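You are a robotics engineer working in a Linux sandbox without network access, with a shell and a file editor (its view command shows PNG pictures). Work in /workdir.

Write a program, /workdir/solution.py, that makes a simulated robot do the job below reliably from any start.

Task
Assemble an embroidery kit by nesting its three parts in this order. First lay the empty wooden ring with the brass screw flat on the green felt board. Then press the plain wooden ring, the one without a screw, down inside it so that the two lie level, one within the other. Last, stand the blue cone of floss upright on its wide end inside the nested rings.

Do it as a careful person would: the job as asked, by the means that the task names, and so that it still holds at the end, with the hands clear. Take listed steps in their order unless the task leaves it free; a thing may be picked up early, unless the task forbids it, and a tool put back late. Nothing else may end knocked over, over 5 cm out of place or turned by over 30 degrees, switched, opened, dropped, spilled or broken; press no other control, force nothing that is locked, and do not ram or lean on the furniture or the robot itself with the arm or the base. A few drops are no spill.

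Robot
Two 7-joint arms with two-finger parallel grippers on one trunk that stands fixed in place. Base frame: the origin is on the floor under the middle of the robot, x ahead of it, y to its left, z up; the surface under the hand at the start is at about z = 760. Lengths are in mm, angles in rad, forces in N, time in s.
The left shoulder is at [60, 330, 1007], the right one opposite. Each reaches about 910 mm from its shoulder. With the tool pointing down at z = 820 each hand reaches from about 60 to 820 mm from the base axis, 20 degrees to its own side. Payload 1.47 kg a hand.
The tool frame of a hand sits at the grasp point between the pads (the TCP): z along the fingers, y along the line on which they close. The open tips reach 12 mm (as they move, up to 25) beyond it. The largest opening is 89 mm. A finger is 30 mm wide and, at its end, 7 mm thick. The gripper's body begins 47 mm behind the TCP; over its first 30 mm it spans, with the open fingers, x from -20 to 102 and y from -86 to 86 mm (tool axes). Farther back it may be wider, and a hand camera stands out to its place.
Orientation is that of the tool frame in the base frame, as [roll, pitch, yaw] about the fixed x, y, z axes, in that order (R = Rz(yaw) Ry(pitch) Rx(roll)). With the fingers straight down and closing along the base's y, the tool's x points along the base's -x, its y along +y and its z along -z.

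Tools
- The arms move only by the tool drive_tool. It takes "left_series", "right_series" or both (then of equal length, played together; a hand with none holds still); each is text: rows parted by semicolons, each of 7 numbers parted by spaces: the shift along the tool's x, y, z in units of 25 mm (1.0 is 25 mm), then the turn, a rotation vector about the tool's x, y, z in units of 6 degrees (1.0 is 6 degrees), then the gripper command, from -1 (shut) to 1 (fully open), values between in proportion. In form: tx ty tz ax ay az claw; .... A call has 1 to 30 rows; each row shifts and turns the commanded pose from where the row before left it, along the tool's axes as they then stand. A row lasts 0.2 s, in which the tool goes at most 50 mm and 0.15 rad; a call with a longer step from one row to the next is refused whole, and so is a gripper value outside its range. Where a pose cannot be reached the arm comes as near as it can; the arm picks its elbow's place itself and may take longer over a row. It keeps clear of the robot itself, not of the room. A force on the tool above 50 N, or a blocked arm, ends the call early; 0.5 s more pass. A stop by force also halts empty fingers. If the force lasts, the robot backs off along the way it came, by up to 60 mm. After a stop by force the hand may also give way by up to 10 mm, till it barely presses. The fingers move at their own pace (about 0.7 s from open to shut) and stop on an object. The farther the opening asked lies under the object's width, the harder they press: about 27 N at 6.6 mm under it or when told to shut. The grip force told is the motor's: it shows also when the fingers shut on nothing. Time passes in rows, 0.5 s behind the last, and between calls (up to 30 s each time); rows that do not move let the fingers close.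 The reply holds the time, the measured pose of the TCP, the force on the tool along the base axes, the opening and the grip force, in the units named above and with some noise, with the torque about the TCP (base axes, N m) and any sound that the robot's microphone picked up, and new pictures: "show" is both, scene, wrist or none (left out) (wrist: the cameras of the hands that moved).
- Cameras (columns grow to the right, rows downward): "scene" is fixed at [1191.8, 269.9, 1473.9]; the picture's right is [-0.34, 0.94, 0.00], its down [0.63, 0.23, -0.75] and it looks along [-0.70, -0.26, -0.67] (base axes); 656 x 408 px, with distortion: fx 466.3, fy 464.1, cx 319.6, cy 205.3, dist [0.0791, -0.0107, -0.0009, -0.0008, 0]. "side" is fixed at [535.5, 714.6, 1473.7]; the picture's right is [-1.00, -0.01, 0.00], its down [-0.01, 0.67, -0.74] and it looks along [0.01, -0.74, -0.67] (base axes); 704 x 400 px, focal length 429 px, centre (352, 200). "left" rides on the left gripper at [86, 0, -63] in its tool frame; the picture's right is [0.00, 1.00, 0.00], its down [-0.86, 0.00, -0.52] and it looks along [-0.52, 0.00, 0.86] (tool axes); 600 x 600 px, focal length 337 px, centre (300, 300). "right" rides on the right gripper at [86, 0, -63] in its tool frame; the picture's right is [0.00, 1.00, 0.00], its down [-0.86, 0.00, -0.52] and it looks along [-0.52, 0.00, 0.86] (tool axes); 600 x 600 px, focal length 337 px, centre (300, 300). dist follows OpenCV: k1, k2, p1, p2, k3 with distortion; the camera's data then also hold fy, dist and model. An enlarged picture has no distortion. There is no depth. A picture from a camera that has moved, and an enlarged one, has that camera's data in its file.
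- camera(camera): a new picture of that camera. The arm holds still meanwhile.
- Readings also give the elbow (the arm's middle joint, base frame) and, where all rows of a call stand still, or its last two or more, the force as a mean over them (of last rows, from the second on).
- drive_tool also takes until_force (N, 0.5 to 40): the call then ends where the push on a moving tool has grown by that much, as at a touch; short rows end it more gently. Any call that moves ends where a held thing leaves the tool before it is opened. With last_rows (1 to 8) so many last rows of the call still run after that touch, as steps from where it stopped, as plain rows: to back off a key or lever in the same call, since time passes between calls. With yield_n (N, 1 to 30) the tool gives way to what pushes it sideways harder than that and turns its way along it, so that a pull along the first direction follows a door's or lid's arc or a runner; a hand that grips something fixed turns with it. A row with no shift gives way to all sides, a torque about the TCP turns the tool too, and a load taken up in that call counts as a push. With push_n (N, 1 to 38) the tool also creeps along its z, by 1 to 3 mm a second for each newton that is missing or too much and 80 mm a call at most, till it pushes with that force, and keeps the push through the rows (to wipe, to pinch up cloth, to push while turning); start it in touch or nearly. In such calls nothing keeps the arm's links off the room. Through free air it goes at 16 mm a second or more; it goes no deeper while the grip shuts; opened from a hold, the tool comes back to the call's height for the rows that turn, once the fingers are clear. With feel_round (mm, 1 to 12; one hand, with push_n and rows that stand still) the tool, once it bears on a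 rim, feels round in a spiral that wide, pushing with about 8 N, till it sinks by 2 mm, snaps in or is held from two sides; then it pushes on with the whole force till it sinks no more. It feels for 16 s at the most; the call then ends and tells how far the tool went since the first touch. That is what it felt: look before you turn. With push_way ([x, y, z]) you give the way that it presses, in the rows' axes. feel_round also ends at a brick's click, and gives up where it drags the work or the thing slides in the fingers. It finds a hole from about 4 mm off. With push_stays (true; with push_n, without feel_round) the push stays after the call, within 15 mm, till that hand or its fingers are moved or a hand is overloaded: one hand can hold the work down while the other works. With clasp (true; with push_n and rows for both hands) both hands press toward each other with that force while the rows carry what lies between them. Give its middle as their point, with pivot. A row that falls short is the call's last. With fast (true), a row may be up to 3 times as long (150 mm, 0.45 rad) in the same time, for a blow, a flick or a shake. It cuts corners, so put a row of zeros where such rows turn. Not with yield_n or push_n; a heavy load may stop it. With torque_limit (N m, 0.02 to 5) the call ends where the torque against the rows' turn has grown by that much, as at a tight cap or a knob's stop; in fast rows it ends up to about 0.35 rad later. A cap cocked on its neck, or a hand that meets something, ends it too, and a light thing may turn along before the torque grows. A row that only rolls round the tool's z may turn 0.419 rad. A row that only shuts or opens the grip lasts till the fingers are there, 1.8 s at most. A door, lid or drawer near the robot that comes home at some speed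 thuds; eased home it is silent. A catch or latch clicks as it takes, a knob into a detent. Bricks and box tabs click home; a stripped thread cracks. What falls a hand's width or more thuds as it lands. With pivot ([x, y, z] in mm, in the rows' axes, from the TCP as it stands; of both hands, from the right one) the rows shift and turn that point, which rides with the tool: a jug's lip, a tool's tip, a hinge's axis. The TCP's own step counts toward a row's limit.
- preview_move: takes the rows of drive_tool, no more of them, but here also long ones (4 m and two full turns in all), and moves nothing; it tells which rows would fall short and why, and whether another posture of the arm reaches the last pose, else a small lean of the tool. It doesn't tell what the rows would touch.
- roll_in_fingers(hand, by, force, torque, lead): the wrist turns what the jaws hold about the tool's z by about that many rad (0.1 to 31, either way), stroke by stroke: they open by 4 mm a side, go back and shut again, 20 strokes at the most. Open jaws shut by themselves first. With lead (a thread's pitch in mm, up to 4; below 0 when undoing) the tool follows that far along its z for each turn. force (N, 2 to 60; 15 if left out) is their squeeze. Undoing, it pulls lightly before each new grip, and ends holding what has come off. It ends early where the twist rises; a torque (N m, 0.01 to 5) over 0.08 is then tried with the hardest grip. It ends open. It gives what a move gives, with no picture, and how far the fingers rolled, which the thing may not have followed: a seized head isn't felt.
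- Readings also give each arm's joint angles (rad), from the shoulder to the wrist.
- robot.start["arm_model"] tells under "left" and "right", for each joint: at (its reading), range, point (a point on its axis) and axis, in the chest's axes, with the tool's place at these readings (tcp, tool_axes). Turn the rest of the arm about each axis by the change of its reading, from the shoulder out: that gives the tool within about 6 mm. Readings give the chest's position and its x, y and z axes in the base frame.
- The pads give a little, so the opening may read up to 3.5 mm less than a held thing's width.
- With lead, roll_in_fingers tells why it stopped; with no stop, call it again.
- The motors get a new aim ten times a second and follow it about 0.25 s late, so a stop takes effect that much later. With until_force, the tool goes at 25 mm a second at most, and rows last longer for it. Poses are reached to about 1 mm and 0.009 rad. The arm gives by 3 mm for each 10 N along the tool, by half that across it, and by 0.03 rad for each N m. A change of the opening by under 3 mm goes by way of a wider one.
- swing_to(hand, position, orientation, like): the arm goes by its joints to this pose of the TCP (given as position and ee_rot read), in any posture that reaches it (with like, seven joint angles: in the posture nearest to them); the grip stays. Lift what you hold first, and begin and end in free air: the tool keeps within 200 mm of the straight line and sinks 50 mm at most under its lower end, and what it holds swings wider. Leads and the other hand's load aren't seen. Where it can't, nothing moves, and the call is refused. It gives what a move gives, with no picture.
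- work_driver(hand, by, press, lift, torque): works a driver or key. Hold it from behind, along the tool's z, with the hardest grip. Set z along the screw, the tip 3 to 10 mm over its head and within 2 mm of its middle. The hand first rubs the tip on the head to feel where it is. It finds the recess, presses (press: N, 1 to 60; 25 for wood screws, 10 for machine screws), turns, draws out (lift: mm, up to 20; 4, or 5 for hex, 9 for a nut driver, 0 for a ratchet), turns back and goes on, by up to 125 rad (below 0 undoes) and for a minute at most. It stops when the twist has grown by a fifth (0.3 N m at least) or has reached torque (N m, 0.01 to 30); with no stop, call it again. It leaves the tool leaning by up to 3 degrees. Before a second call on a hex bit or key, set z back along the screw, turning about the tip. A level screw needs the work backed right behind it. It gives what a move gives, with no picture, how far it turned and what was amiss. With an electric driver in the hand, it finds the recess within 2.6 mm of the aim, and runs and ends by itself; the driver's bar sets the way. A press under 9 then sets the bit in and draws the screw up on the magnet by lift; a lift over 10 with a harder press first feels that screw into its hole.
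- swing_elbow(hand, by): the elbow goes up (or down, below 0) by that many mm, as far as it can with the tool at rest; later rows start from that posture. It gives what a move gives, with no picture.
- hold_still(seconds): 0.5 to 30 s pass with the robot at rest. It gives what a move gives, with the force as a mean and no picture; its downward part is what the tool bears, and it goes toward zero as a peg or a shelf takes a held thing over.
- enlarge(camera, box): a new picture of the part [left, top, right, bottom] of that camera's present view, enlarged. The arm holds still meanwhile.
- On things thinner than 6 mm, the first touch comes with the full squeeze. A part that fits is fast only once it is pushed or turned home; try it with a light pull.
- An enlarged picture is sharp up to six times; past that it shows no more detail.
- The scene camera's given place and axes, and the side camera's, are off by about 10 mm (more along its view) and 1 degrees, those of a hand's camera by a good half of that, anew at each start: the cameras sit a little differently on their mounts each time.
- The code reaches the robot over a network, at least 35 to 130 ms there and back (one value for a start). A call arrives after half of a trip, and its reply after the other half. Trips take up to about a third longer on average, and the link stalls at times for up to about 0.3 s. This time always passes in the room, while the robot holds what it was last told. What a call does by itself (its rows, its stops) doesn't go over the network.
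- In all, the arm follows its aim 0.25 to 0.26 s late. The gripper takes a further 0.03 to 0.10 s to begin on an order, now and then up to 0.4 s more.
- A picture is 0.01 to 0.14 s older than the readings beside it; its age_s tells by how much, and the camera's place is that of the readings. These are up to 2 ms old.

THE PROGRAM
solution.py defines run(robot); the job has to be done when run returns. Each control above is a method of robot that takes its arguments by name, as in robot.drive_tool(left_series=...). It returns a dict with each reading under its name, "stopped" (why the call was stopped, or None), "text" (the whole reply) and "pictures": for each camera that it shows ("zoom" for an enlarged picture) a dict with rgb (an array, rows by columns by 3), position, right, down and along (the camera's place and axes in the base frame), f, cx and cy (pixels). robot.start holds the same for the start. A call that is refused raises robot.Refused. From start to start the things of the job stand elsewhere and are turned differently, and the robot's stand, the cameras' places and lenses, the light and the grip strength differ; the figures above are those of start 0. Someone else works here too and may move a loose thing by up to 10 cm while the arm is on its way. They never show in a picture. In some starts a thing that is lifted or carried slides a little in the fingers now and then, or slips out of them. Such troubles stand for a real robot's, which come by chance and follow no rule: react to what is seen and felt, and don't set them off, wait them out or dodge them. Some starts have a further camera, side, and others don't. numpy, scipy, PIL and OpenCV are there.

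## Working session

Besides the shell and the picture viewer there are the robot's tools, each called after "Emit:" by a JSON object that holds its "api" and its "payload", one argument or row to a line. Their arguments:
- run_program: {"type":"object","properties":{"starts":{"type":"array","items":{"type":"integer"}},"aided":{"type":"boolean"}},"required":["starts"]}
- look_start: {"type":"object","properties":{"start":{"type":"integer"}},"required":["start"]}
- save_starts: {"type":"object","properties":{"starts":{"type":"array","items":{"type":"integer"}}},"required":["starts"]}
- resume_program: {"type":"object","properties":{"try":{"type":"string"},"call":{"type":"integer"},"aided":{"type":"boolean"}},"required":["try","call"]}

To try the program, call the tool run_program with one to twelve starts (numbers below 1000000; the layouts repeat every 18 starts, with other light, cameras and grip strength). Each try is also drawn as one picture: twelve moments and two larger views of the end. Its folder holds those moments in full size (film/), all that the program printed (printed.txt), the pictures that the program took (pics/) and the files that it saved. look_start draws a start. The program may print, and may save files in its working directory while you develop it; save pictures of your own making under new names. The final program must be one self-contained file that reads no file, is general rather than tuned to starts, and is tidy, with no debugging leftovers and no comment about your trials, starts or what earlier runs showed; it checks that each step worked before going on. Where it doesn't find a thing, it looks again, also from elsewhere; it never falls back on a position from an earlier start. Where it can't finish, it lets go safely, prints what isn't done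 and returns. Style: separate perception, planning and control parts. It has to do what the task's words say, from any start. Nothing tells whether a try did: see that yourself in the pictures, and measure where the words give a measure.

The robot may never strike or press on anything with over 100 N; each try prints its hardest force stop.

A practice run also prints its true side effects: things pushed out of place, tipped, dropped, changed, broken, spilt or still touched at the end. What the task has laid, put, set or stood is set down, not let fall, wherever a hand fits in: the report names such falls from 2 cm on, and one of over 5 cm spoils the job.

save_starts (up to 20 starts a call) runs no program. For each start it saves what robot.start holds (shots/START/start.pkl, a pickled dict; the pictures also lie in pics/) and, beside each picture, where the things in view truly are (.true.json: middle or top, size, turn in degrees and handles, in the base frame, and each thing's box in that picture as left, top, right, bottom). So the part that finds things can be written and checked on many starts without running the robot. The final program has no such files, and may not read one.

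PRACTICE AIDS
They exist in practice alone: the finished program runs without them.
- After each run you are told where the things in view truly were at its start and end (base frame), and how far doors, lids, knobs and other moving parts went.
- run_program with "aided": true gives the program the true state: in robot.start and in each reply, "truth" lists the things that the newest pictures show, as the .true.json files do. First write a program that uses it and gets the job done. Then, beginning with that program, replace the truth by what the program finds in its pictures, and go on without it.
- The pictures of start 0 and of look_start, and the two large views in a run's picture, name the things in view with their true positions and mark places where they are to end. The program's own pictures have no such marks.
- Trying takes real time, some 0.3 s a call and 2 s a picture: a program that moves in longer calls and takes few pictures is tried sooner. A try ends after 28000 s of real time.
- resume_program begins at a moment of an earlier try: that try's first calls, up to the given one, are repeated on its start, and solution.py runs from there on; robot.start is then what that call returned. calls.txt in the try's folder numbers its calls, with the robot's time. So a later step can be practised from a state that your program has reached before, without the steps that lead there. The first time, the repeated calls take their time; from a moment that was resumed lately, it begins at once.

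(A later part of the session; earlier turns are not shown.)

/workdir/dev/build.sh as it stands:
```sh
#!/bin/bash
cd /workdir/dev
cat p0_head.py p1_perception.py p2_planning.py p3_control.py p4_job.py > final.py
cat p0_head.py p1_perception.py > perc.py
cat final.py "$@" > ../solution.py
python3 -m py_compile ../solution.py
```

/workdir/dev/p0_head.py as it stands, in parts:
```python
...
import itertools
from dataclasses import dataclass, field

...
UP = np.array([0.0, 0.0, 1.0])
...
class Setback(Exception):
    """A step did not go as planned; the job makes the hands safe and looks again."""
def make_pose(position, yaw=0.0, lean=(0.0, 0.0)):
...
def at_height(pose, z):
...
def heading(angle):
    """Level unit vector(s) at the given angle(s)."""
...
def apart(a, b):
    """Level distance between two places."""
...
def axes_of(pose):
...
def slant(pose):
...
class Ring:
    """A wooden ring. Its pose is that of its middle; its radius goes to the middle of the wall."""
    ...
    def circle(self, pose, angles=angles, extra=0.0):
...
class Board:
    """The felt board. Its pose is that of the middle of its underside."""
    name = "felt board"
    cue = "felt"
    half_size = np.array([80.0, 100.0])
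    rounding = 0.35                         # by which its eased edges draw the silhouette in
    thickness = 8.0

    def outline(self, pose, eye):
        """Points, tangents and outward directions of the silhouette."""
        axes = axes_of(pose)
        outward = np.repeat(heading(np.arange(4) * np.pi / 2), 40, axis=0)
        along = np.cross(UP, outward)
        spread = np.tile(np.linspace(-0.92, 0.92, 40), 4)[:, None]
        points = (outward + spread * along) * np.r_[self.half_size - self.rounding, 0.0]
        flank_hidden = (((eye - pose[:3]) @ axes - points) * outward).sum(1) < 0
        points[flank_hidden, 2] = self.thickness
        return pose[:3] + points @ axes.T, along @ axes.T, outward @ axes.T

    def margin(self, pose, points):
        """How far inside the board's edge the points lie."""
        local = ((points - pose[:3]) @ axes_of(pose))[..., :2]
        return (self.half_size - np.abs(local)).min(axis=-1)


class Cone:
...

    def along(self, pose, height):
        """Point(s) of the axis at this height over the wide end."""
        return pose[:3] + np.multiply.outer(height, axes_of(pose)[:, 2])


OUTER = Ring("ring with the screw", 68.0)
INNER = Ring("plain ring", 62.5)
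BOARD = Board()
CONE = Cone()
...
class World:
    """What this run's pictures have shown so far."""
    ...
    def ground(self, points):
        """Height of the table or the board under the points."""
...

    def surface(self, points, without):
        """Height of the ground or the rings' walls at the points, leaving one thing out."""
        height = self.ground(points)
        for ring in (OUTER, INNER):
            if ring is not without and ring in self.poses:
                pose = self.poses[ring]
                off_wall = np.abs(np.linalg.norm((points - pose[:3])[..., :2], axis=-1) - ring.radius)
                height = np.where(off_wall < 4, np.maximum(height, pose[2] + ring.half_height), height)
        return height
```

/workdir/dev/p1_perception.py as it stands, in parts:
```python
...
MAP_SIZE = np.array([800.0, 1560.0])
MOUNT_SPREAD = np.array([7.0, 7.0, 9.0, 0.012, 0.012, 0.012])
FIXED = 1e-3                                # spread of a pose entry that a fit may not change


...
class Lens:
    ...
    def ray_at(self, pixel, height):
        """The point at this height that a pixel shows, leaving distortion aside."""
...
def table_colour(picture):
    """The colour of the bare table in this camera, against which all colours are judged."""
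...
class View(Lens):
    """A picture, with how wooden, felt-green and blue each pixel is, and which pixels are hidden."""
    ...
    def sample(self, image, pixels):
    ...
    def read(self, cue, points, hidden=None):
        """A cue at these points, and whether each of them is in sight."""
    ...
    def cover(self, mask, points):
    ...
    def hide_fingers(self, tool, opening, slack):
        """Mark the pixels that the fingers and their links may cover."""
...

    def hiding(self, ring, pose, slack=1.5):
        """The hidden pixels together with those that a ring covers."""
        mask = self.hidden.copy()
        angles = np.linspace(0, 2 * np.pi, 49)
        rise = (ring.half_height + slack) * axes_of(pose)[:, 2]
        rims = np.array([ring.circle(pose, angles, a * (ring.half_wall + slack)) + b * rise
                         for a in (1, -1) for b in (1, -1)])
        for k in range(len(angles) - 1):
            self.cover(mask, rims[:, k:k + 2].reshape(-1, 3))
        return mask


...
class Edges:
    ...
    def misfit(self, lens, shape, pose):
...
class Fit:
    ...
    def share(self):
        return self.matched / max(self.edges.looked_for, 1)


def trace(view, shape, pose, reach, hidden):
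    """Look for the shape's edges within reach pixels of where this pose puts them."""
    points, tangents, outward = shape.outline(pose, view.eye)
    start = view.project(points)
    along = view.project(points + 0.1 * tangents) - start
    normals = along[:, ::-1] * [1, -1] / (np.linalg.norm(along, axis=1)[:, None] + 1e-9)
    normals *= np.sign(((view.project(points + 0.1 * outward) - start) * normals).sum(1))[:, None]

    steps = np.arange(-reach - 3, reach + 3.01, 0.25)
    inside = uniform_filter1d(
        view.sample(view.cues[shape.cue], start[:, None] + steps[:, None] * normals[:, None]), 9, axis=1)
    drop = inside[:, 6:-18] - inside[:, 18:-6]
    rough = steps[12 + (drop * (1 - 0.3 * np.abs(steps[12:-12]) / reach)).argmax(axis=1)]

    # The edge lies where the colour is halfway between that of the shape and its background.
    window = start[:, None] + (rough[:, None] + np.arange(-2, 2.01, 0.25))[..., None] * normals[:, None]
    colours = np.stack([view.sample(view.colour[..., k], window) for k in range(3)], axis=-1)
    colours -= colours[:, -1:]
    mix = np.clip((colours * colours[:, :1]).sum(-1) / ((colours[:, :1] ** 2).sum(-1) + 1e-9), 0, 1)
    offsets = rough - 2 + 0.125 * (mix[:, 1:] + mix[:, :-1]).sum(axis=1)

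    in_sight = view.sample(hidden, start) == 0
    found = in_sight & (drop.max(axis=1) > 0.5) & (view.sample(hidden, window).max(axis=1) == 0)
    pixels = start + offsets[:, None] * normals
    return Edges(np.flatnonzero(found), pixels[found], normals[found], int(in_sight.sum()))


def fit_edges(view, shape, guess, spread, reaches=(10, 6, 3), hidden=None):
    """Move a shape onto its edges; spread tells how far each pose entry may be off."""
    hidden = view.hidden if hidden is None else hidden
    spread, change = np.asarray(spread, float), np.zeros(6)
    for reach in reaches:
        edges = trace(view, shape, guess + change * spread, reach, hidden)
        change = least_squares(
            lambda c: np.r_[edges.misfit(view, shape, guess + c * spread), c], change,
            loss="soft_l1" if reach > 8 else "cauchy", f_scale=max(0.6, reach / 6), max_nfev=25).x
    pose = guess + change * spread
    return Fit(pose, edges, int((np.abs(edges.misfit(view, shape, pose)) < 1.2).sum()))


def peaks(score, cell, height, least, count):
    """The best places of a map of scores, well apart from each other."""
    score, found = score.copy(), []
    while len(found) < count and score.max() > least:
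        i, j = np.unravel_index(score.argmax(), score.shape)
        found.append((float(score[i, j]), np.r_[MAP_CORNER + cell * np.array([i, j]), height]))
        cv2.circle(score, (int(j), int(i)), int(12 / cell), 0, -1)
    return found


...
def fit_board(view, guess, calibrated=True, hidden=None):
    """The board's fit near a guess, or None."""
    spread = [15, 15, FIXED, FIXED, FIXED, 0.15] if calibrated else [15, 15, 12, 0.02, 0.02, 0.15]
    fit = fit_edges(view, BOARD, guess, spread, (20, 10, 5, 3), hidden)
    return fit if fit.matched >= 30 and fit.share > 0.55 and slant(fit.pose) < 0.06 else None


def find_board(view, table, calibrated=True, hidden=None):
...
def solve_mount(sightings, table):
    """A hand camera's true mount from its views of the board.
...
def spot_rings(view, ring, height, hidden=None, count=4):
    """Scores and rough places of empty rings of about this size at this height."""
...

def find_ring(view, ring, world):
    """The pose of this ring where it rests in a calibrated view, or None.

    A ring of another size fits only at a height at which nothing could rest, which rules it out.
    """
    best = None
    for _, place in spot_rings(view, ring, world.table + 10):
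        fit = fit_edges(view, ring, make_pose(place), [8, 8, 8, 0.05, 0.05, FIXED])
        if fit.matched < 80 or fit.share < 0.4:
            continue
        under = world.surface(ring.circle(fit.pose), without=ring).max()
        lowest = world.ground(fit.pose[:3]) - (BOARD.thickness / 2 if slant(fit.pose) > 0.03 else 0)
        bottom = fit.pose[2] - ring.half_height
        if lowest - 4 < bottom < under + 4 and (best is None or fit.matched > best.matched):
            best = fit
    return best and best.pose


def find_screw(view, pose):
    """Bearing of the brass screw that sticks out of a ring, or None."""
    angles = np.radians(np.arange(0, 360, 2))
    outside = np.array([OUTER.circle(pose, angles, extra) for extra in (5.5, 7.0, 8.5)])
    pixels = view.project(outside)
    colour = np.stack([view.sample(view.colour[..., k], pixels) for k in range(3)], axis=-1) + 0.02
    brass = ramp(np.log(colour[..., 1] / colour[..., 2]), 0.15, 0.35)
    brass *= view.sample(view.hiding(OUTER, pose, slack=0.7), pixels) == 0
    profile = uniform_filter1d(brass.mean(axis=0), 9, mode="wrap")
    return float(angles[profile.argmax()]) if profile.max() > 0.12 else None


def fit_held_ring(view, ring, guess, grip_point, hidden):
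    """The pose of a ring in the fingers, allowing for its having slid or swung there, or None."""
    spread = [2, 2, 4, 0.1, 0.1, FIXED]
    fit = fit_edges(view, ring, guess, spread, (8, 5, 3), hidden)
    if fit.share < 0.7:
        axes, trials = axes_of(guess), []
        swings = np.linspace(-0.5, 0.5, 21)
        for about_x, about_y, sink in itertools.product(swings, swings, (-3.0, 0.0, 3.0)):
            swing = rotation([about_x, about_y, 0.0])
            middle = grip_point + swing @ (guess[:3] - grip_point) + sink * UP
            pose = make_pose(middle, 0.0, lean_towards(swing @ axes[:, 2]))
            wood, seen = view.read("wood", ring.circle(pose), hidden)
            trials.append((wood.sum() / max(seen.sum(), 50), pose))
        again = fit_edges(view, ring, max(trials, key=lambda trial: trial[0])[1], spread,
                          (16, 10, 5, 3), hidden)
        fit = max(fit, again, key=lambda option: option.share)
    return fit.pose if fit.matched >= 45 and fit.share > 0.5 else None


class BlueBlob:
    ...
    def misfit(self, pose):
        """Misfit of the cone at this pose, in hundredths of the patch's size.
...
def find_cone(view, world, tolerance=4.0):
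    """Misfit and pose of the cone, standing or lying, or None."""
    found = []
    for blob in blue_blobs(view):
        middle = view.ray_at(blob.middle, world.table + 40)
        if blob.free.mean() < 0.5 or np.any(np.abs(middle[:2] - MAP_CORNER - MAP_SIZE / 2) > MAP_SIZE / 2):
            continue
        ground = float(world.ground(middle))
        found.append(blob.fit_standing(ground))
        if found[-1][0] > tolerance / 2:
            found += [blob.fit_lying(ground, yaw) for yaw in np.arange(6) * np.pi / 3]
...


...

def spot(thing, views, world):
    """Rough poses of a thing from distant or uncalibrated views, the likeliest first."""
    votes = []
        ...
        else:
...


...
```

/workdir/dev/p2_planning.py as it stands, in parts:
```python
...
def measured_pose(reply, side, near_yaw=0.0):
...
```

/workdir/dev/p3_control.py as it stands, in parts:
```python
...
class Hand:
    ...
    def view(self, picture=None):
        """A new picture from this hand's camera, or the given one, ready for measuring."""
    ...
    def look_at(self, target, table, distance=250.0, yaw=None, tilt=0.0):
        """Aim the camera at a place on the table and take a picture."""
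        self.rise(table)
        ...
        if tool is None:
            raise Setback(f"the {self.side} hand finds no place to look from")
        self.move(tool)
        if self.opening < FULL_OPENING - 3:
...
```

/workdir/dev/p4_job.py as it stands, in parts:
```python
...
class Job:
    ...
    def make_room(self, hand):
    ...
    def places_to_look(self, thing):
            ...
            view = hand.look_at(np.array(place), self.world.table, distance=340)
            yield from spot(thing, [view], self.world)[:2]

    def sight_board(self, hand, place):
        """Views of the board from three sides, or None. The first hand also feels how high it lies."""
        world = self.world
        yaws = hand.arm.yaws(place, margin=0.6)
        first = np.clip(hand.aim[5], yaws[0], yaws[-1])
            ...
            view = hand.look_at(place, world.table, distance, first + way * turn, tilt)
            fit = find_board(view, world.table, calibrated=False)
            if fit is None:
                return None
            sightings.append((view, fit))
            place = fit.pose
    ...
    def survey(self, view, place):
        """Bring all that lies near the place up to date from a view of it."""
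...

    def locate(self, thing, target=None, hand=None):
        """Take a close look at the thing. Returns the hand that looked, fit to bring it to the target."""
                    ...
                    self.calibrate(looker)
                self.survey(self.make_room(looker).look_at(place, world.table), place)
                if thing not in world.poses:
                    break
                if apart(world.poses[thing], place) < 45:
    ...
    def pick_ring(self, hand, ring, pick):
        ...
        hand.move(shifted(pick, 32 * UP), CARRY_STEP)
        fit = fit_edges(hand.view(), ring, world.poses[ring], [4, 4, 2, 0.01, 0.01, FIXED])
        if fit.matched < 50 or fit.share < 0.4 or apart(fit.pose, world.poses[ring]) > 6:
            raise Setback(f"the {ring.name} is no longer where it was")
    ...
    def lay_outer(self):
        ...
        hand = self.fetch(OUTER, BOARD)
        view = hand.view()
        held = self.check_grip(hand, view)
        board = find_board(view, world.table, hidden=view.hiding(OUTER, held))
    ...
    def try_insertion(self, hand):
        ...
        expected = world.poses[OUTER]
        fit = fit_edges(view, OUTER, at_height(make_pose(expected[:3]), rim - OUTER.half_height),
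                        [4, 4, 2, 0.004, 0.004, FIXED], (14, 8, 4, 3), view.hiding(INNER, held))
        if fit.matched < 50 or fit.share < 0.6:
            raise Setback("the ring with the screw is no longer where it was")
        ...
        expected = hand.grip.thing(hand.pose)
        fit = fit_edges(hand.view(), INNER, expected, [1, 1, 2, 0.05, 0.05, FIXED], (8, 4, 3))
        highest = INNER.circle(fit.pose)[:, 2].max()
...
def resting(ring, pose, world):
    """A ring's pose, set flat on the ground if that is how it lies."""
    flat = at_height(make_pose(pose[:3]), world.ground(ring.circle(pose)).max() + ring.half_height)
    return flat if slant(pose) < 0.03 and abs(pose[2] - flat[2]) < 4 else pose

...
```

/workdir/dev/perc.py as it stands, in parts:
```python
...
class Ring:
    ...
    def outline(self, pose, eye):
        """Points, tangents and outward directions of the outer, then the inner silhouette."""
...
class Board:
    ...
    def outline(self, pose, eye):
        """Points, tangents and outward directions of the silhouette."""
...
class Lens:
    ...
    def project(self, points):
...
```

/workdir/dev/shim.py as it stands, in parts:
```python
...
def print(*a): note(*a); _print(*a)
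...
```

```bash
cd /workdir/dev; python3 - <<'EOF'
s=open('p0_head.py').read()
s=s.replace('''    rounding = 0.35                         # by which its eased edges draw the silhouette in
    thickness = 8.0
''','''    thickness = 8.0
    edge_height = 5.8                       # the felt drops a little towards the edge
''')
s=s.replace("np.r_[self.half_size - self.rounding, 0.0]","np.r_[self.half_size - 0.1, 0.0]")
s=s.replace("points[flank_hidden, 2] = self.thickness","points[flank_hidden, 2] = self.edge_height")
s=s.replace('Ring("ring with the screw", 68.0)','Ring("ring with the screw", 67.85)').replace('Ring("plain ring", 62.5)','Ring("plain ring", 62.6)')
s=s.replace("np.r_[self.half_size - 0.1, 0.0]","np.r_[self.half_size, 0.0]").replace("half_size = np.array([80.0, 100.0])","half_size = np.array([79.9, 99.9])")
s=s.replace('''    def surface(self''','''    def laid_flat(self, ring, place):
        """The pose of a ring that lies flat at this place."""
        pose = make_pose(place[:3])
        return at_height(pose, self.ground(ring.circle(pose)).max() + ring.half_height)

    def surface(self''')
open('p0_head.py','w').write(s)

s=open('p1_perception.py').read()
s=s.replace('''FIXED = 1e-3                                # spread of a pose entry that a fit may not change
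''','''
# How far a fit may move each entry of a ring's pose.
FLAT = [20, 20, 2.5, 0.012, 0.012, 0]
LOOSE = [20, 20, 12, 0.25, 0.25, 0]
''')
a=s.index("def fit_edges"); b=s.index("def peaks")
s=s[:a]+'''def fit_edges(view, shape, guess, limits, reaches=(10, 6, 3), hidden=None):
    """Move a shape onto its edges, changing each entry of its pose by no more than its limit."""
    hidden = view.hidden if hidden is None else hidden
    limits, change = np.asarray(limits, float), np.zeros(6)
    for reach in reaches:
        edges = trace(view, shape, guess + change * limits, reach, hidden)
        change = least_squares(
            lambda c: np.r_[edges.misfit(view, shape, guess + np.tanh(c) * limits), 2 * c],
            np.arctanh(np.clip(change, -0.9, 0.9)), loss="soft_l1" if reach > 8 else "cauchy",
            f_scale=max(0.6, reach / 6), max_nfev=20).x
        change = np.tanh(change)
    pose = guess + change * limits
    return Fit(pose, edges, int((np.abs(edges.misfit(view, shape, pose)) < 1.2).sum()))


'''+s[b:]
s=s.replace('''    spread = [15, 15, FIXED, FIXED, FIXED, 0.15] if calibrated else [15, 15, 12, 0.02, 0.02, 0.15]
    fit = fit_edges(view, BOARD, guess, spread, (20, 10, 5, 3), hidden)
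    return fit if fit.matched >= 30 and fit.share > 0.55 and slant(fit.pose) < 0.06 else None
''','''    limits = [40, 40, 2.5, 0.012, 0.012, 0.3] if calibrated else [40, 40, 30, 0.05, 0.05, 0.3]
    fit = fit_edges(view, BOARD, guess, limits, (20, 10, 5, 3), hidden)
    return fit if fit.holds(30, 0.55) else None
''')
s=s.replace('''        return self.matched / max(self.edges.looked_for, 1)
''','''        return self.matched / max(self.edges.looked_for, 1)

    def holds(self, least_matched, least_share):
        return self.matched >= least_matched and self.share > least_share
''')
a=s.index("def find_ring("); b=s.index("def find_screw")
s=s[:a]+'''def could_rest(ring, pose, world):
    """Whether a ring in this pose touches something and sinks into nothing."""
    underside = ring.circle(pose) - ring.half_height * UP
    return ((underside[:, 2] - world.ground(underside)).min() > -3.5
            and (underside[:, 2] - world.surface(underside, without=ring)).min() < 3.5)


def find_ring(view, ring, world, hidden, guesses=()):
    """The best fit of this ring where it rests, or None.

    A ring of another size fits only at a height at which nothing could rest, which rules it out.
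    """
    options = []
    for place in [*guesses, *(place for _, place in spot_rings(view, ring, world.table + 10, hidden))]:
        fit = fit_edges(view, ring, world.laid_flat(ring, place), FLAT, hidden=hidden)
        if fit.holds(55, 0.35):
            options.append((fit.share + 0.08, fit))
        if fit.share < 0.85:
            fit = fit_edges(view, ring, at_height(make_pose(place[:3]), world.ground(place[:3]) + 10),
                            LOOSE, hidden=hidden)
            if fit.holds(55, 0.6) and could_rest(ring, fit.pose, world):
                options.append((fit.share, fit))
    return max(options, key=lambda option: option[0], default=(0, None))[1]


def find_rings(view, world, hidden):
    """The poses of the rings in a calibrated view, be they apart, nested or one on the other."""
    def last_seen(ring):
        return [world.poses[ring]] if ring in world.poses else []

    outer = find_ring(view, OUTER, world, hidden, last_seen(OUTER))
    if outer is None:
        inner = find_ring(view, INNER, world, hidden)
    else:
        scene = replace(world, poses={**world.poses, OUTER: outer.pose})
        inner = find_ring(view, INNER, scene, hidden | view.hiding(OUTER, outer.pose), [outer.pose])
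        if inner and apart(inner.pose, outer.pose) < OUTER.radius + INNER.radius:
            outer = fit_edges(view, OUTER, outer.pose, FLAT, (5, 3), hidden | view.hiding(INNER, inner.pose))
    return {ring: fit.pose for ring, fit in ((OUTER, outer), (INNER, inner)) if fit and fit.share > 0.55}


'''+s[b:]
s=s.replace("    spread = [2, 2, 4, 0.1, 0.1, FIXED]\n    fit = fit_edges(view, ring, guess, spread, (8, 5, 3), hidden)","    fit = fit_edges(view, ring, guess, LOOSE, (8, 5, 3), hidden)")
s=s.replace("key=lambda trial: trial[0])[1], spread,","key=lambda trial: trial[0])[1], LOOSE,")
s=s.replace("return fit.pose if fit.matched >= 45 and fit.share > 0.5 else None","return fit.pose if fit.holds(45, 0.5) else None")
s=s.replace('''def spot(thing''','''def find_all(view, world):
    """The poses of all the kit's parts that a calibrated view shows."""
    board = find_board(view, world.table)
    found = {BOARD: at_height(make_pose(board.pose[:3], board.pose[5]), world.table)} if board else {}
    world = replace(world, poses={**world.poses, **found})
    hidden = view.hidden.copy()
    cone = find_cone(view, world)
    if cone:
        found[CONE] = cone[1]
        view.cover(hidden, CONE.hull(cone[1]))
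    return {**found, **find_rings(view, world, hidden)}


def spot(thing''')
open('p1_perception.py','w').write(s)

s=open('p0_head.py').read()
s=s.replace("from dataclasses import dataclass, field","from dataclasses import dataclass, field, replace")
s=s.replace('''    def along(self''','''    def hull(self, pose):
        """Points that enclose the whole cone with a little to spare."""
        rim = heading(np.linspace(0, 2 * np.pi, 18))
        points = np.vstack([(self.radius + 2) * rim, 17 * rim + (self.height + 2) * UP])
        return pose[:3] + points @ axes_of(pose).T

    def along(self''')
open('p0_head.py','w').write(s)

s=open('p3_control.py').read()
s=s.replace('''        """Aim the camera at a place on the table and take a picture."""''','''        """Aim the camera at a place on the table and take a picture; None if it is out of reach."""''')
s=s.replace('''            raise Setback(f"the {self.side} hand finds no place to look from")
''','''            return None
''')
open('p3_control.py','w').write(s)

s=open('p4_job.py').read()
s=s.replace("yield from spot(thing, [view], self.world)[:2]","yield from spot(thing, [view] if view else [], self.world)[:2]")
s=s.replace("fit = find_board(view, world.table, calibrated=False)","fit = view and find_board(view, world.table, calibrated=False)")
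a=s.index("        world = self.world\n        for thing in (BOARD, OUTER, INNER, CONE):"); b=s.index("    def locate")
s=s[:a]+'''        world, found = self.world, find_all(view, self.world)
        for thing in (BOARD, OUTER, INNER, CONE):
            if thing in found and apart(found[thing], place) < 230:
                world.poses[thing] = found[thing]
                if thing is OUTER:
                    world.screw = find_screw(view, found[thing])
            elif thing in world.poses and apart(world.poses[thing], place) < 60:
                del world.poses[thing]

'''+s[b:]
s=s.replace('''                self.survey(self.make_room(looker).look_at(place, world.table), place)
                if thing not in world.poses:
''','''                view = self.make_room(looker).look_at(place, world.table)
                if view is None:
                    break
                self.survey(view, place)
                if thing not in world.poses:
''')
s=s.replace('''        fit = fit_edges(hand.view(), ring, world.poses[ring], [4, 4, 2, 0.01, 0.01, FIXED])
        if fit.matched < 50 or fit.share < 0.4 or apart(fit.pose, world.poses[ring]) > 6:''','''        view, other = hand.view(), OUTER if ring is INNER else INNER
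        hidden = view.hiding(other, world.poses[other]) if other in world.poses else None
        fit = fit_edges(view, ring, world.poses[ring], [10, 10, 4, 0.03, 0.03, 0], hidden=hidden)
        if not fit.holds(40, 0.5) or apart(fit.pose, world.poses[ring]) > 6:''')
s=s.replace('''        fit = fit_edges(view, OUTER, at_height(make_pose(expected[:3]), rim - OUTER.half_height),
                        [4, 4, 2, 0.004, 0.004, FIXED], (14, 8, 4, 3), view.hiding(INNER, held))
        if fit.matched < 50 or fit.share < 0.6:''','''        fit = fit_edges(view, OUTER, world.laid_flat(OUTER, expected), FLAT, (14, 8, 4, 3),
                        view.hiding(INNER, held))
        if not fit.holds(50, 0.6):''')
s=s.replace("fit = fit_edges(hand.view(), INNER, expected, [1, 1, 2, 0.05, 0.05, FIXED], (8, 4, 3))","view = hand.view()\n        fit = fit_edges(view, INNER, expected, LOOSE, (14, 8, 4, 3), view.hiding(OUTER, outer))")
s=s.replace("    flat = at_height(make_pose(pose[:3]), world.ground(ring.circle(pose)).max() + ring.half_height)\n","    flat = world.laid_flat(ring, pose)\n")
open('p4_job.py','w').write(s)
EOF
grep -n FIXED p*.py; ./build.sh shim.py
cat > t_survey.py <<'EOF'
import sys,pickle,time,re; from final import *
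np.set_printoptions(precision=2,suppress=True,linewidth=200)
N={'felt bead board':BOARD,'outer ring':OUTER,'inner hoop ring':INNER,'floss cone':CONE}
def views(run):
    start,log=pickle.load(open(run+'/log.pkl','rb')); last={}; S={'left':[],'right':[]}; out=[]
    for k,(n,kw,r) in enumerate(log):
        if n=='drive_tool' and isinstance(r,dict):
            for side in ('left','right'):
                if side+'_position' in r: last[side]=r
        if n=='camera' and kw['camera'] in last:
            side=kw['camera']; out.append((k,side,r,measured_pose(last[side],side),last[side][side+'_finger_gap']))
            if len(S[side])<3:
                v=View(r['pictures'][side],table_colour(start['pictures'][side])); v.hide_fingers(*out[-1][3:],12)
                f=find_board(v,760,False)
                if f: S[side].append((v,f))
    M={s:solve_mount(S[s],760) for s in S if S[s]}
    for s in M: print(s,M[s])
    for k,side,r,tool,gap in out:
        v=View(r['pictures'][side],table_colour(start['pictures'][side]),M[side][0]); v.hide_fingers(tool,gap,2.5)
        T={N[t['name']]:np.array(t.get('top',t.get('centre')),float)+[0,0,{BOARD:-4,OUTER:5,INNER:0,CONE:-48}[N[t['name']]]] for t in r.get('truth',[]) if t['name'] in N and not (t['name']=='floss cone' and t['centre'][1]<-380)}
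        yield k,side,v,tool,gap,T,M[side][1]
if __name__=='__main__':
  for run in sys.argv[1:]:
    for k,side,v,tool,gap,T,board in views(run):
        if gap<80: continue
        w=World(); w.poses[BOARD]=board; t0=time.time()
        F=find_all(v,w)
        print(k,side,'%.1fs'%(time.time()-t0),' '.join('%s %s s%.3f'%(t.name[:5],p[:3]-T.get(t,0),slant(p)) for t,p in F.items()))
EOF
python3 t_survey.py ../runs/008_start0 ../runs/008_start8
```

```text
perc.py:213:FIXED = 1e-3                                # spread of a pose entry that a fit may not change
perc.py:428:    spread = [15, 15, FIXED, FIXED, FIXED, 0.15] if calibrated else [15, 15, 12, 0.02, 0.02, 0.15]
perc.py:478:        fit = fit_edges(view, ring, make_pose(place), [8, 8, 8, 0.05, 0.05, FIXED])
perc.py:503:    spread = [2, 2, 4, 0.1, 0.1, FIXED]
left (array([-2.65,  1.59, -6.32, -0.  , -0.  ,  0.01]), array([566.29,   9.6 , 760.  ,   0.  ,   0.  ,   0.28]), np.float64(0.12337341156763561))
right (array([-2.31, -5.1 ,  3.54,  0.  ,  0.01,  0.  ]), array([566.64,   8.71, 760.  ,   0.  ,   0.  ,   0.27]), np.float64(0.10409352714320218))
6 left 2.8s felt  [0.37 0.73 0.  ] s0.000 blue  [-6.83 -2.03  0.  ] s0.000 ring  [-2.9   1.47 -1.79] s0.003
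9 left 1.9s felt  [0.2  0.64 0.  ] s0.000 plain [ 38.42 590.91   2.07] s0.010
15 left 1.9s felt  [0.3  0.54 0.  ] s0.000 ring  [-2.84  0.34  0.14] s0.000
18 left 2.7s felt  [0.43 0.33 0.  ] s0.000 ring  [-2.81  0.51  0.24] s0.001
21 left 2.8s blue  [0.4  0.01 0.  ] s0.000
24 left 2.3s ring  [ 0.44  0.54 -0.16] s0.004
43 left 2.1s felt  [0.53 0.11 0.  ] s0.000 ring  [0.65 0.55 0.64] s0.003
47 right 3.8s felt  [ 0.62 -0.26  0.  ] s0.000 ring  [ 0.96 -0.08  0.27] s0.004 plain [ 0.02 -1.63 -2.1 ] s0.003
50 right 2.1s felt  [ 0.65 -0.32  0.  ] s0.000 ring  [ 1.   -0.15  0.33] s0.001
53 right 1.8s felt  [ 0.64 -0.33  0.  ] s0.000 ring  [ 0.72 -0.09  0.05] s0.002
56 right 1.7s plain [ 0.45 -0.4  -0.34] s0.001
81 right 3.0s felt  [ 0.39 -0.09  0.  ] s0.000 ring  [ 0.69 -0.5   0.12] s0.019
87 right 3.3s felt  [ 0.32 -0.18  0.  ] s0.000 ring  [ 0.69 -0.65  0.48] s0.021
90 right 2.3s 
93 right 2.3s felt  [ 0.9 -0.2  0. ] s0.000 ring  [ 202.13 -245.5     0.35] s0.080 plain [-0.76  0.41  2.47] s0.011
96 right 2.6s felt  [ 0.59 -0.01  0.  ] s0.000 ring  [ 0.7  -0.34  0.13] s0.015 plain [ 0.23 -0.06  1.17] s0.008
100 left 2.1s felt  [0.43 0.45 0.  ] s0.000 ring  [0.37 1.37 0.58] s0.018
106 left 2.1s felt  [0.57 0.51 0.  ] s0.000 ring  [0.52 1.31 0.85] s0.017 plain [0.1  0.13 1.74] s0.009
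110 right 2.4s 
116 left 2.5s felt  [0.34 0.21 0.  ] s0.000 ring  [0.33 1.01 0.59] s0.016 plain [-0.13 -0.19  1.56] s0.009
120 right 3.0s 
126 left 2.8s felt  [0.65 0.39 0.  ] s0.000 ring  [0.62 1.19 0.54] s0.016 plain [0.16 0.02 1.48] s0.007
130 right 2.9s 
136 left 2.9s felt  [0.58 0.31 0.  ] s0.000 ring  [0.6  1.1  0.26] s0.016 plain [ 0.09 -0.05  1.19] s0.007
140 right 3.3s 
left (array([-1.  ,  5.57, -6.74, -0.  , -0.01, -0.  ]), array([707.85, -92.09, 760.  ,   0.  ,   0.  ,   1.65]), np.float64(0.1726104282980992))
right (array([-5.95, -3.46, -4.85,  0.  ,  0.01, -0.01]), array([708.37, -92.71, 760.  ,   0.  ,   0.  ,   1.63]), np.float64(0.16203111554357258))
6 right 2.7s felt  [ 0.34 -0.77  0.  ] s0.000
9 right 2.7s felt  [ 0.34 -0.74  0.  ] s0.000 blue  [  6.3  -17.91  21.05] s1.915
15 right 2.3s felt  [ 0.44 -0.7   0.  ] s0.000 ring  [ -28.04 -621.57   -2.38] s0.014
18 right 2.6s felt  [ 0.31 -0.27  0.  ] s0.000
22 left 2.4s felt  [0.18 0.03 0.  ] s0.000 blue  [-3.48 -4.94  0.  ] s0.000
25 left 2.2s felt  [-0.14  0.03  0.  ] s0.000
28 left 2.6s felt  [-0.23 -0.19  0.  ] s0.000
31 left 2.5s blue  [ 0.43 -1.28  0.  ] s0.000 ring  [-1.23 -1.32 -0.16] s0.003
35 right 1.9s blue  [ 44.08 -29.6   25.89] s1.444 ring  [ 0.25 -1.1   0.83] s0.001
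54 right 2.0s felt  [-0.04 -0.56  0.  ] s0.000 ring  [-0.12 -0.77  1.64] s0.010
57 right 1.8s plain [-0.1  -0.87  1.13] s0.003
80 right 3.1s felt  [-0.12 -0.14  0.  ] s0.000 blue  [  7.98 -24.35  23.91] s1.550 ring  [ 0.19 -0.51  1.35] s0.015 plain [-0.5  -0.25  1.08] s0.009
86 right 2.7s felt  [-0.27 -0.19  0.  ] s0.000 blue  [ 4.73 -0.55  0.  ] s0.000 ring  [ 0.13 -0.49  1.5 ] s0.010 plain [-0.61 -0.08  1.11] s0.006
92 right 2.7s felt  [-0.29 -0.33  0.  ] s0.000 blue  [3.98 0.61 0.  ] s0.000 ring  [ 0.09 -0.57  1.71] s0.012 plain [-0.61 -0.15  1.13] s0.005
98 right 2.6s felt  [0.06 0.02 0.  ] s0.000 blue  [5.02 0.36 0.  ] s0.000 ring  [ 0.44 -0.24  1.81] s0.011 plain [-0.28  0.15  1.26] s0.005
104 right 2.7s felt  [0.09 0.07 0.  ] s0.000 blue  [4.48 1.1  0.  ] s0.000 ring  [ 0.46 -0.22  1.79] s0.010 plain [-0.24  0.16  1.39] s0.007
110 right 2.8s felt  [ 0.03 -0.25  0.  ] s0.000 blue  [4.74 0.75 0.  ] s0.000 ring  [ 0.4  -0.49  2.11] s0.011 plain [-0.3  -0.1   1.59] s0.005
```

```bash
cd /workdir/dev; cat > t_dbg.py <<'EOF'
from t_survey import *
from PIL import Image
def draw(v,fits,hidden=None,zoom=3,c=None):
    im=v.picture['rgb'].copy()
    if hidden is not None: im[hidden>0]=im[hidden>0]*.7+np.array([0,0,70])
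    c=np.array(c,int); h=900//zoom//2; x0,y0=np.clip(c-h,0,600-2*h)
    im=cv2.resize(im[y0:y0+2*h,x0:x0+2*h],None,fx=zoom,fy=zoom,interpolation=cv2.INTER_CUBIC)
    P=lambda p:tuple(np.round((p-[x0,y0]+.5)*zoom).astype(int).tolist())
    for sh,f in fits:
        for p in v.project(sh.outline(f.pose,v.eye)[0]): cv2.circle(im,P(p),1,(255,0,0),-1)
        for p in f.edges.pixels: cv2.circle(im,P(p),1,(0,255,0),-1)
    return im
if __name__=='__main__':
  tiles=[]
  for k,side,v,tool,gap,T,board in views(sys.argv[1]):
    if k!=int(sys.argv[2]): continue
    w=World(); w.poses[BOARD]=board
    o=find_ring(v,OUTER,w,v.hidden); print(o.pose,o.matched,o.share)
    c=v.project(o.pose[:3]); tiles.append(draw(v,[(OUTER,o)],c=c))
    for slack in (1.5,.5):
        h=v.hiding(OUTER,o.pose,slack); i=fit_edges(v,INNER,w.laid_flat(INNER,o.pose),FLAT,hidden=h); print(i.pose,i.matched,i.share)
    tiles.append(draw(v,[(INNER,i)],h,c=c))
  Image.fromarray(np.hstack(tiles)).save('/tmp/sheet.png')
EOF
python3 t_dbg.py ../runs/008_start0 81
```

```text
left (array([-2.65,  1.59, -6.32, -0.  , -0.  ,  0.01]), array([566.29,   9.6 , 760.  ,   0.  ,   0.  ,   0.28]), np.float64(0.12337341156763561))
right (array([-2.31, -5.1 ,  3.54,  0.  ,  0.01,  0.  ]), array([566.64,   8.71, 760.  ,   0.  ,   0.  ,   0.27]), np.float64(0.10409352714320218))
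[566.64   7.53 772.83   0.01   0.     0.  ] 145 0.5034722222222222
[566.22   7.97 774.13   0.01   0.     0.  ] 68 0.4927536231884058
[566.24   7.98 774.2    0.01   0.     0.  ] 110 0.7638888888888888
```

View /tmp/sheet.png

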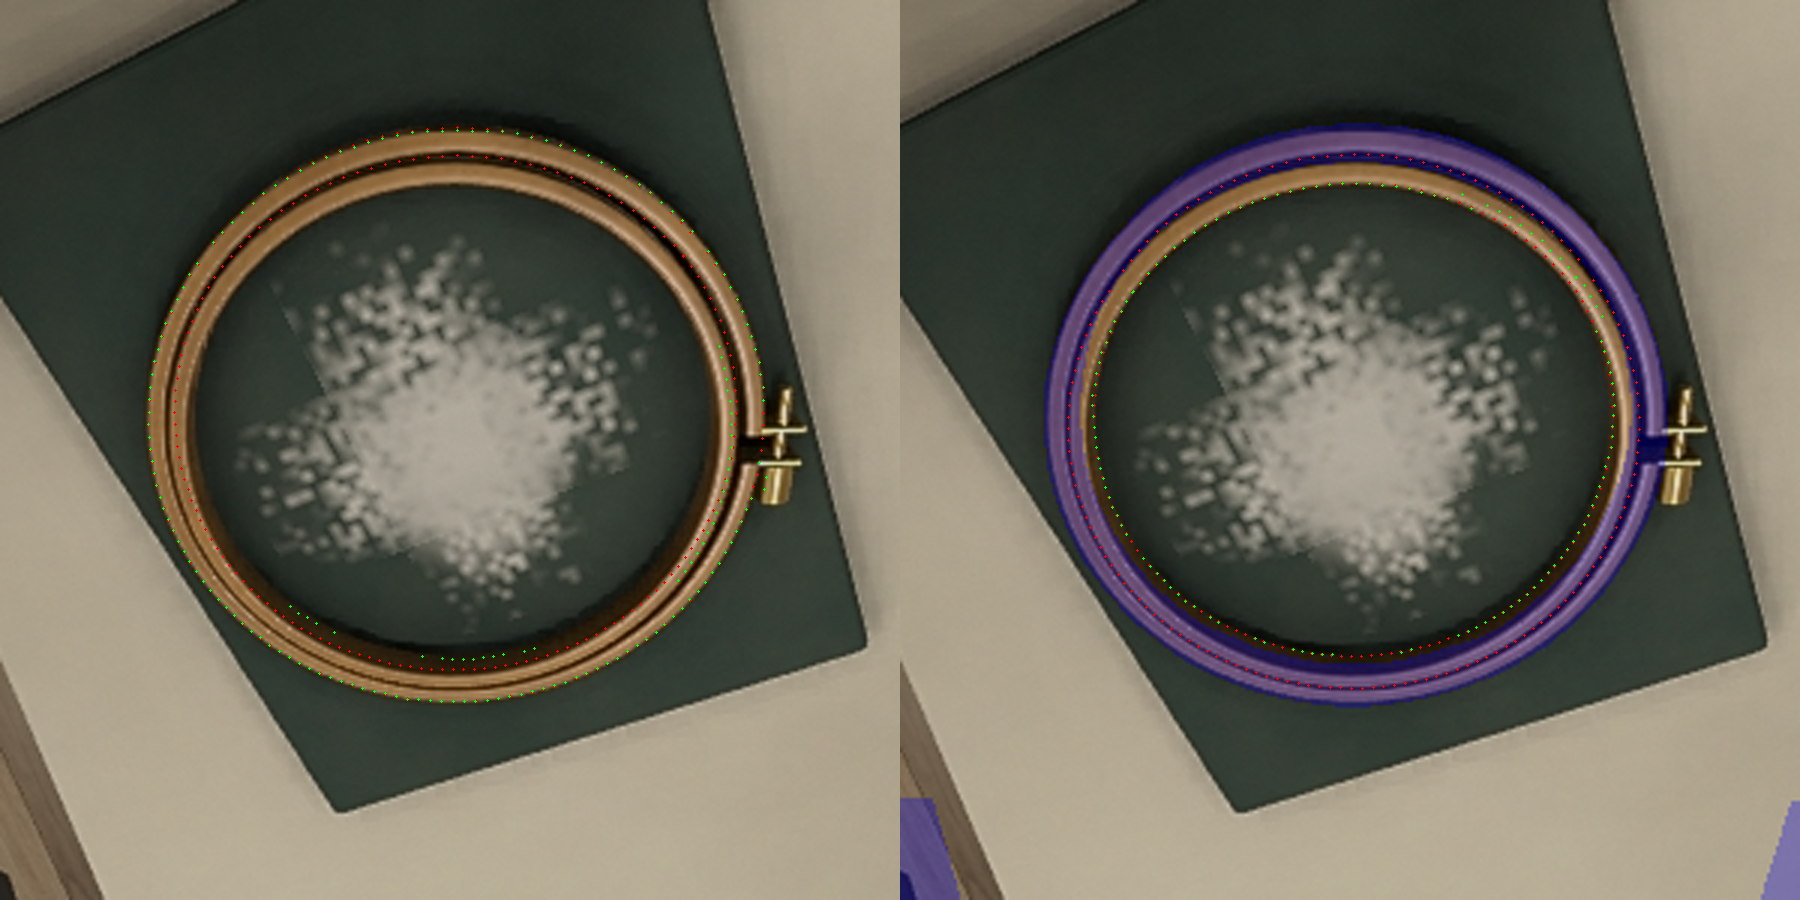

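```bash
cd /workdir/dev; python3 - <<'EOF'
s=open('p1_perception.py').read()
s=s.replace("def hiding(self, ring, pose, slack=1.5):","def hiding(self, ring, pose, slack=0.6):")
s=s.replace("view.hiding(OUTER, pose, slack=0.7)","view.hiding(OUTER, pose)")
s=s.replace("    in_sight = view.sample(hidden, start) == 0\n","    in_sight = np.all([view.sample(hidden, start + step * normals) == 0 for step in (-2, 0, 2)], axis=0)\n")
s=s.replace('''def find_all(view, world):
    """The poses of all the kit's parts that a calibrated view shows."""
    board = find_board(view, world.table)
''','''def find_all(view, world, place):
    """The poses of the kit's parts that a calibrated view shows near a place."""
    board = find_board(view, world.table)
''')
s=s.replace('''    hidden = view.hidden.copy()
    cone = find_cone(view, world)
    if cone:
        found[CONE] = cone[1]
        view.cover(hidden, CONE.hull(cone[1]))
    return {**found, **find_rings(view, world, hidden)}
''','''    hidden = view.hidden.copy()
    cone = find_cone(view, world)
    if cone:
        found[CONE] = cone[1]
        view.cover(hidden, CONE.hull(cone[1]))
    found.update(find_rings(view, world, hidden, place))
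    return {thing: pose for thing, pose in found.items() if apart(pose, place) < NEARBY}
''')
s=s.replace('''# How far a fit may''','''NEARBY = 190.0                              # farther from the camera's aim, things are not measured

# How far a fit may''').replace("MOUNT_SPREAD = np.array([7.0, 7.0, 9.0, 0.012, 0.012, 0.012])\n\nNEARBY","MOUNT_SPREAD = np.array([7.0, 7.0, 9.0, 0.012, 0.012, 0.012])\nNEARBY")
s=s.replace('''def find_ring(view, ring, world, hidden, guesses=()):
    """The best fit of this ring where it rests, or None.
''','''def find_ring(view, ring, world, hidden, near, guesses=()):
    """The best fit of this ring where it rests near a place, or None.
''')
s=s.replace('''    for place in [*guesses, *(place for _, place in spot_rings(view, ring, world.table + 10, hidden))]:
''','''    places = [*guesses, *(place for _, place in spot_rings(view, ring, world.table + 10, hidden))]
    for place in (place for place in places if apart(place, near) < NEARBY):
''')
a=s.index("def find_rings"); b=s.index("def find_screw")
s=s[:a]+'''def find_rings(view, world, hidden, near):
    """The poses of the rings near a place, be they apart, nested or one on the other."""
    outer = find_ring(view, OUTER, world, hidden, near, [world.poses[OUTER]] if OUTER in world.poses else [])
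    if outer is None:
        inner = find_ring(view, INNER, world, hidden, near)
    else:
        scene = replace(world, poses={**world.poses, OUTER: outer.pose})
        inner = find_ring(view, INNER, scene, hidden | view.hiding(OUTER, outer.pose), near, [outer.pose])
        if inner and apart(inner.pose, outer.pose) < OUTER.radius + INNER.radius:
            outer = find_ring(view, OUTER, world, hidden | view.hiding(INNER, inner.pose), near, [outer.pose])
    return {ring: fit.pose for ring, fit in ((OUTER, outer), (INNER, inner)) if fit and fit.share > 0.55}


'''+s[b:]
s=s.replace("blob.free.mean() < 0.5","blob.free.mean() < 0.7")
open('p1_perception.py','w').write(s)
s=open('p4_job.py').read()
s=s.replace("find_all(view, self.world)","find_all(view, self.world, place)").replace("if thing in found and apart(found[thing], place) < 230:","if thing in found:")
open('p4_job.py','w').write(s)
s=open('t_survey.py').read()
s=s.replace("find_all(v,w)","find_all(v,w,v.ray_at(np.array([300,245.]),760))")
open('t_survey.py','w').write(s)
EOF
./build.sh shim.py; python3 t_survey.py ../runs/008_start0 ../runs/008_start8
```

```text
left (array([-2.65,  1.59, -6.32, -0.  , -0.  ,  0.01]), array([566.29,   9.6 , 760.  ,   0.  ,   0.  ,   0.28]), np.float64(0.12337184463588277))
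right (array([-2.31, -5.1 ,  3.54,  0.  ,  0.01,  0.  ]), array([566.64,   8.71, 760.  ,   0.  ,   0.  ,   0.27]), np.float64(0.1041123293157444))
6 left 1.7s felt  [0.37 0.73 0.  ] s0.000
9 left 1.6s felt  [0.2  0.64 0.  ] s0.000
15 left 1.6s felt  [0.3  0.54 0.  ] s0.000
18 left 1.6s felt  [0.43 0.33 0.  ] s0.000
21 left 1.8s blue  [0.4  0.01 0.  ] s0.000
24 left 1.7s ring  [ 0.44  0.54 -0.16] s0.004
43 left 2.0s felt  [0.53 0.11 0.  ] s0.000 ring  [0.65 0.55 0.64] s0.003
47 right 2.2s felt  [ 0.62 -0.26  0.  ] s0.000 ring  [ 0.96 -0.08  0.27] s0.004
50 right 1.8s felt  [ 0.65 -0.32  0.  ] s0.000 ring  [ 1.   -0.15  0.33] s0.001
53 right 1.7s felt  [ 0.64 -0.33  0.  ] s0.000 ring  [ 0.72 -0.09  0.05] s0.002
56 right 1.6s plain [ 0.45 -0.4  -0.34] s0.001
81 right 2.5s felt  [ 0.39 -0.09  0.  ] s0.000 ring  [ 0.67 -0.48 -0.14] s0.012 plain [ 0.24 -0.03  1.16] s0.010
87 right 2.6s felt  [ 0.32 -0.18  0.  ] s0.000 ring  [ 0.67 -0.65  0.08] s0.012 plain [1.11 0.93 2.02] s0.037
90 right 2.1s 
93 right 2.5s felt  [ 0.9 -0.2  0. ] s0.000 ring  [ 2.61 -1.35 -2.34] s0.013 plain [-1.02  1.03  4.84] s0.034
96 right 2.4s felt  [ 0.59 -0.01  0.  ] s0.000 ring  [ 0.69 -0.34 -0.01] s0.010 plain [ 0.26 -0.14  0.9 ] s0.004
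100 left 2.3s felt  [0.43 0.45 0.  ] s0.000 ring  [0.38 1.37 0.23] s0.012 plain [-0.05  0.03  1.3 ] s0.006
106 left 2.9s felt  [0.57 0.51 0.  ] s0.000 ring  [0.58 1.3  0.51] s0.011 plain [0.12 0.15 1.53] s0.009
110 right 2.7s 
116 left 3.3s felt  [0.34 0.21 0.  ] s0.000 ring  [0.37 0.99 0.27] s0.011 plain [-0.12 -0.18  1.34] s0.009
120 right 2.6s 
126 left 3.0s felt  [0.65 0.39 0.  ] s0.000 ring  [0.65 1.16 0.23] s0.010 plain [0.17 0.02 1.31] s0.008
130 right 2.6s 
136 left 2.3s felt  [0.58 0.31 0.  ] s0.000 ring  [ 0.63  1.08 -0.01] s0.011 plain [ 0.11 -0.02  0.89] s0.008
140 right 2.3s 
left (array([-1.  ,  5.57, -6.74, -0.  , -0.01, -0.  ]), array([707.85, -92.09, 760.  ,   0.  ,   0.  ,   1.65]), np.float64(0.1726088955058065))
right (array([-5.95, -3.46, -4.85,  0.  ,  0.01, -0.01]), array([708.37, -92.71, 760.  ,   0.  ,   0.  ,   1.63]), np.float64(0.16203111554357258))
6 right 1.7s felt  [ 0.34 -0.77  0.  ] s0.000
9 right 2.2s felt  [ 0.34 -0.74  0.  ] s0.000
15 right 2.2s felt  [ 0.44 -0.7   0.  ] s0.000
18 right 2.0s felt  [ 0.31 -0.27  0.  ] s0.000
22 left 2.0s felt  [0.18 0.03 0.  ] s0.000
25 left 1.8s felt  [-0.14  0.03  0.  ] s0.000
28 left 1.7s felt  [-0.23 -0.19  0.  ] s0.000
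31 left 2.8s blue  [ 0.43 -1.28  0.  ] s0.000
35 right 2.2s ring  [ 0.25 -1.1   0.83] s0.001
54 right 2.3s felt  [-0.04 -0.56  0.  ] s0.000 ring  [-0.12 -0.77  1.64] s0.010
57 right 2.2s plain [-0.1  -0.87  1.13] s0.003
80 right 2.4s felt  [-0.12 -0.14  0.  ] s0.000 ring  [ 0.17 -0.52  1.18] s0.011 plain [-0.51 -0.21  1.  ] s0.007
86 right 2.3s felt  [-0.27 -0.19  0.  ] s0.000 ring  [ 0.13 -0.49  1.42] s0.009 plain [-0.62 -0.06  1.09] s0.005
92 right 2.4s felt  [-0.29 -0.33  0.  ] s0.000 ring  [ 0.08 -0.57  1.6 ] s0.010 plain [-0.61 -0.15  1.15] s0.004
98 right 3.0s felt  [0.06 0.02 0.  ] s0.000 ring  [ 0.44 -0.24  1.69] s0.010 plain [-0.28  0.14  1.29] s0.005
104 right 3.4s felt  [0.09 0.07 0.  ] s0.000 ring  [ 0.47 -0.23  1.7 ] s0.008 plain [-0.25  0.18  1.37] s0.006
110 right 2.4s felt  [ 0.03 -0.25  0.  ] s0.000 ring  [ 0.41 -0.5   1.99] s0.009 plain [-0.31 -0.09  1.59] s0.004
```

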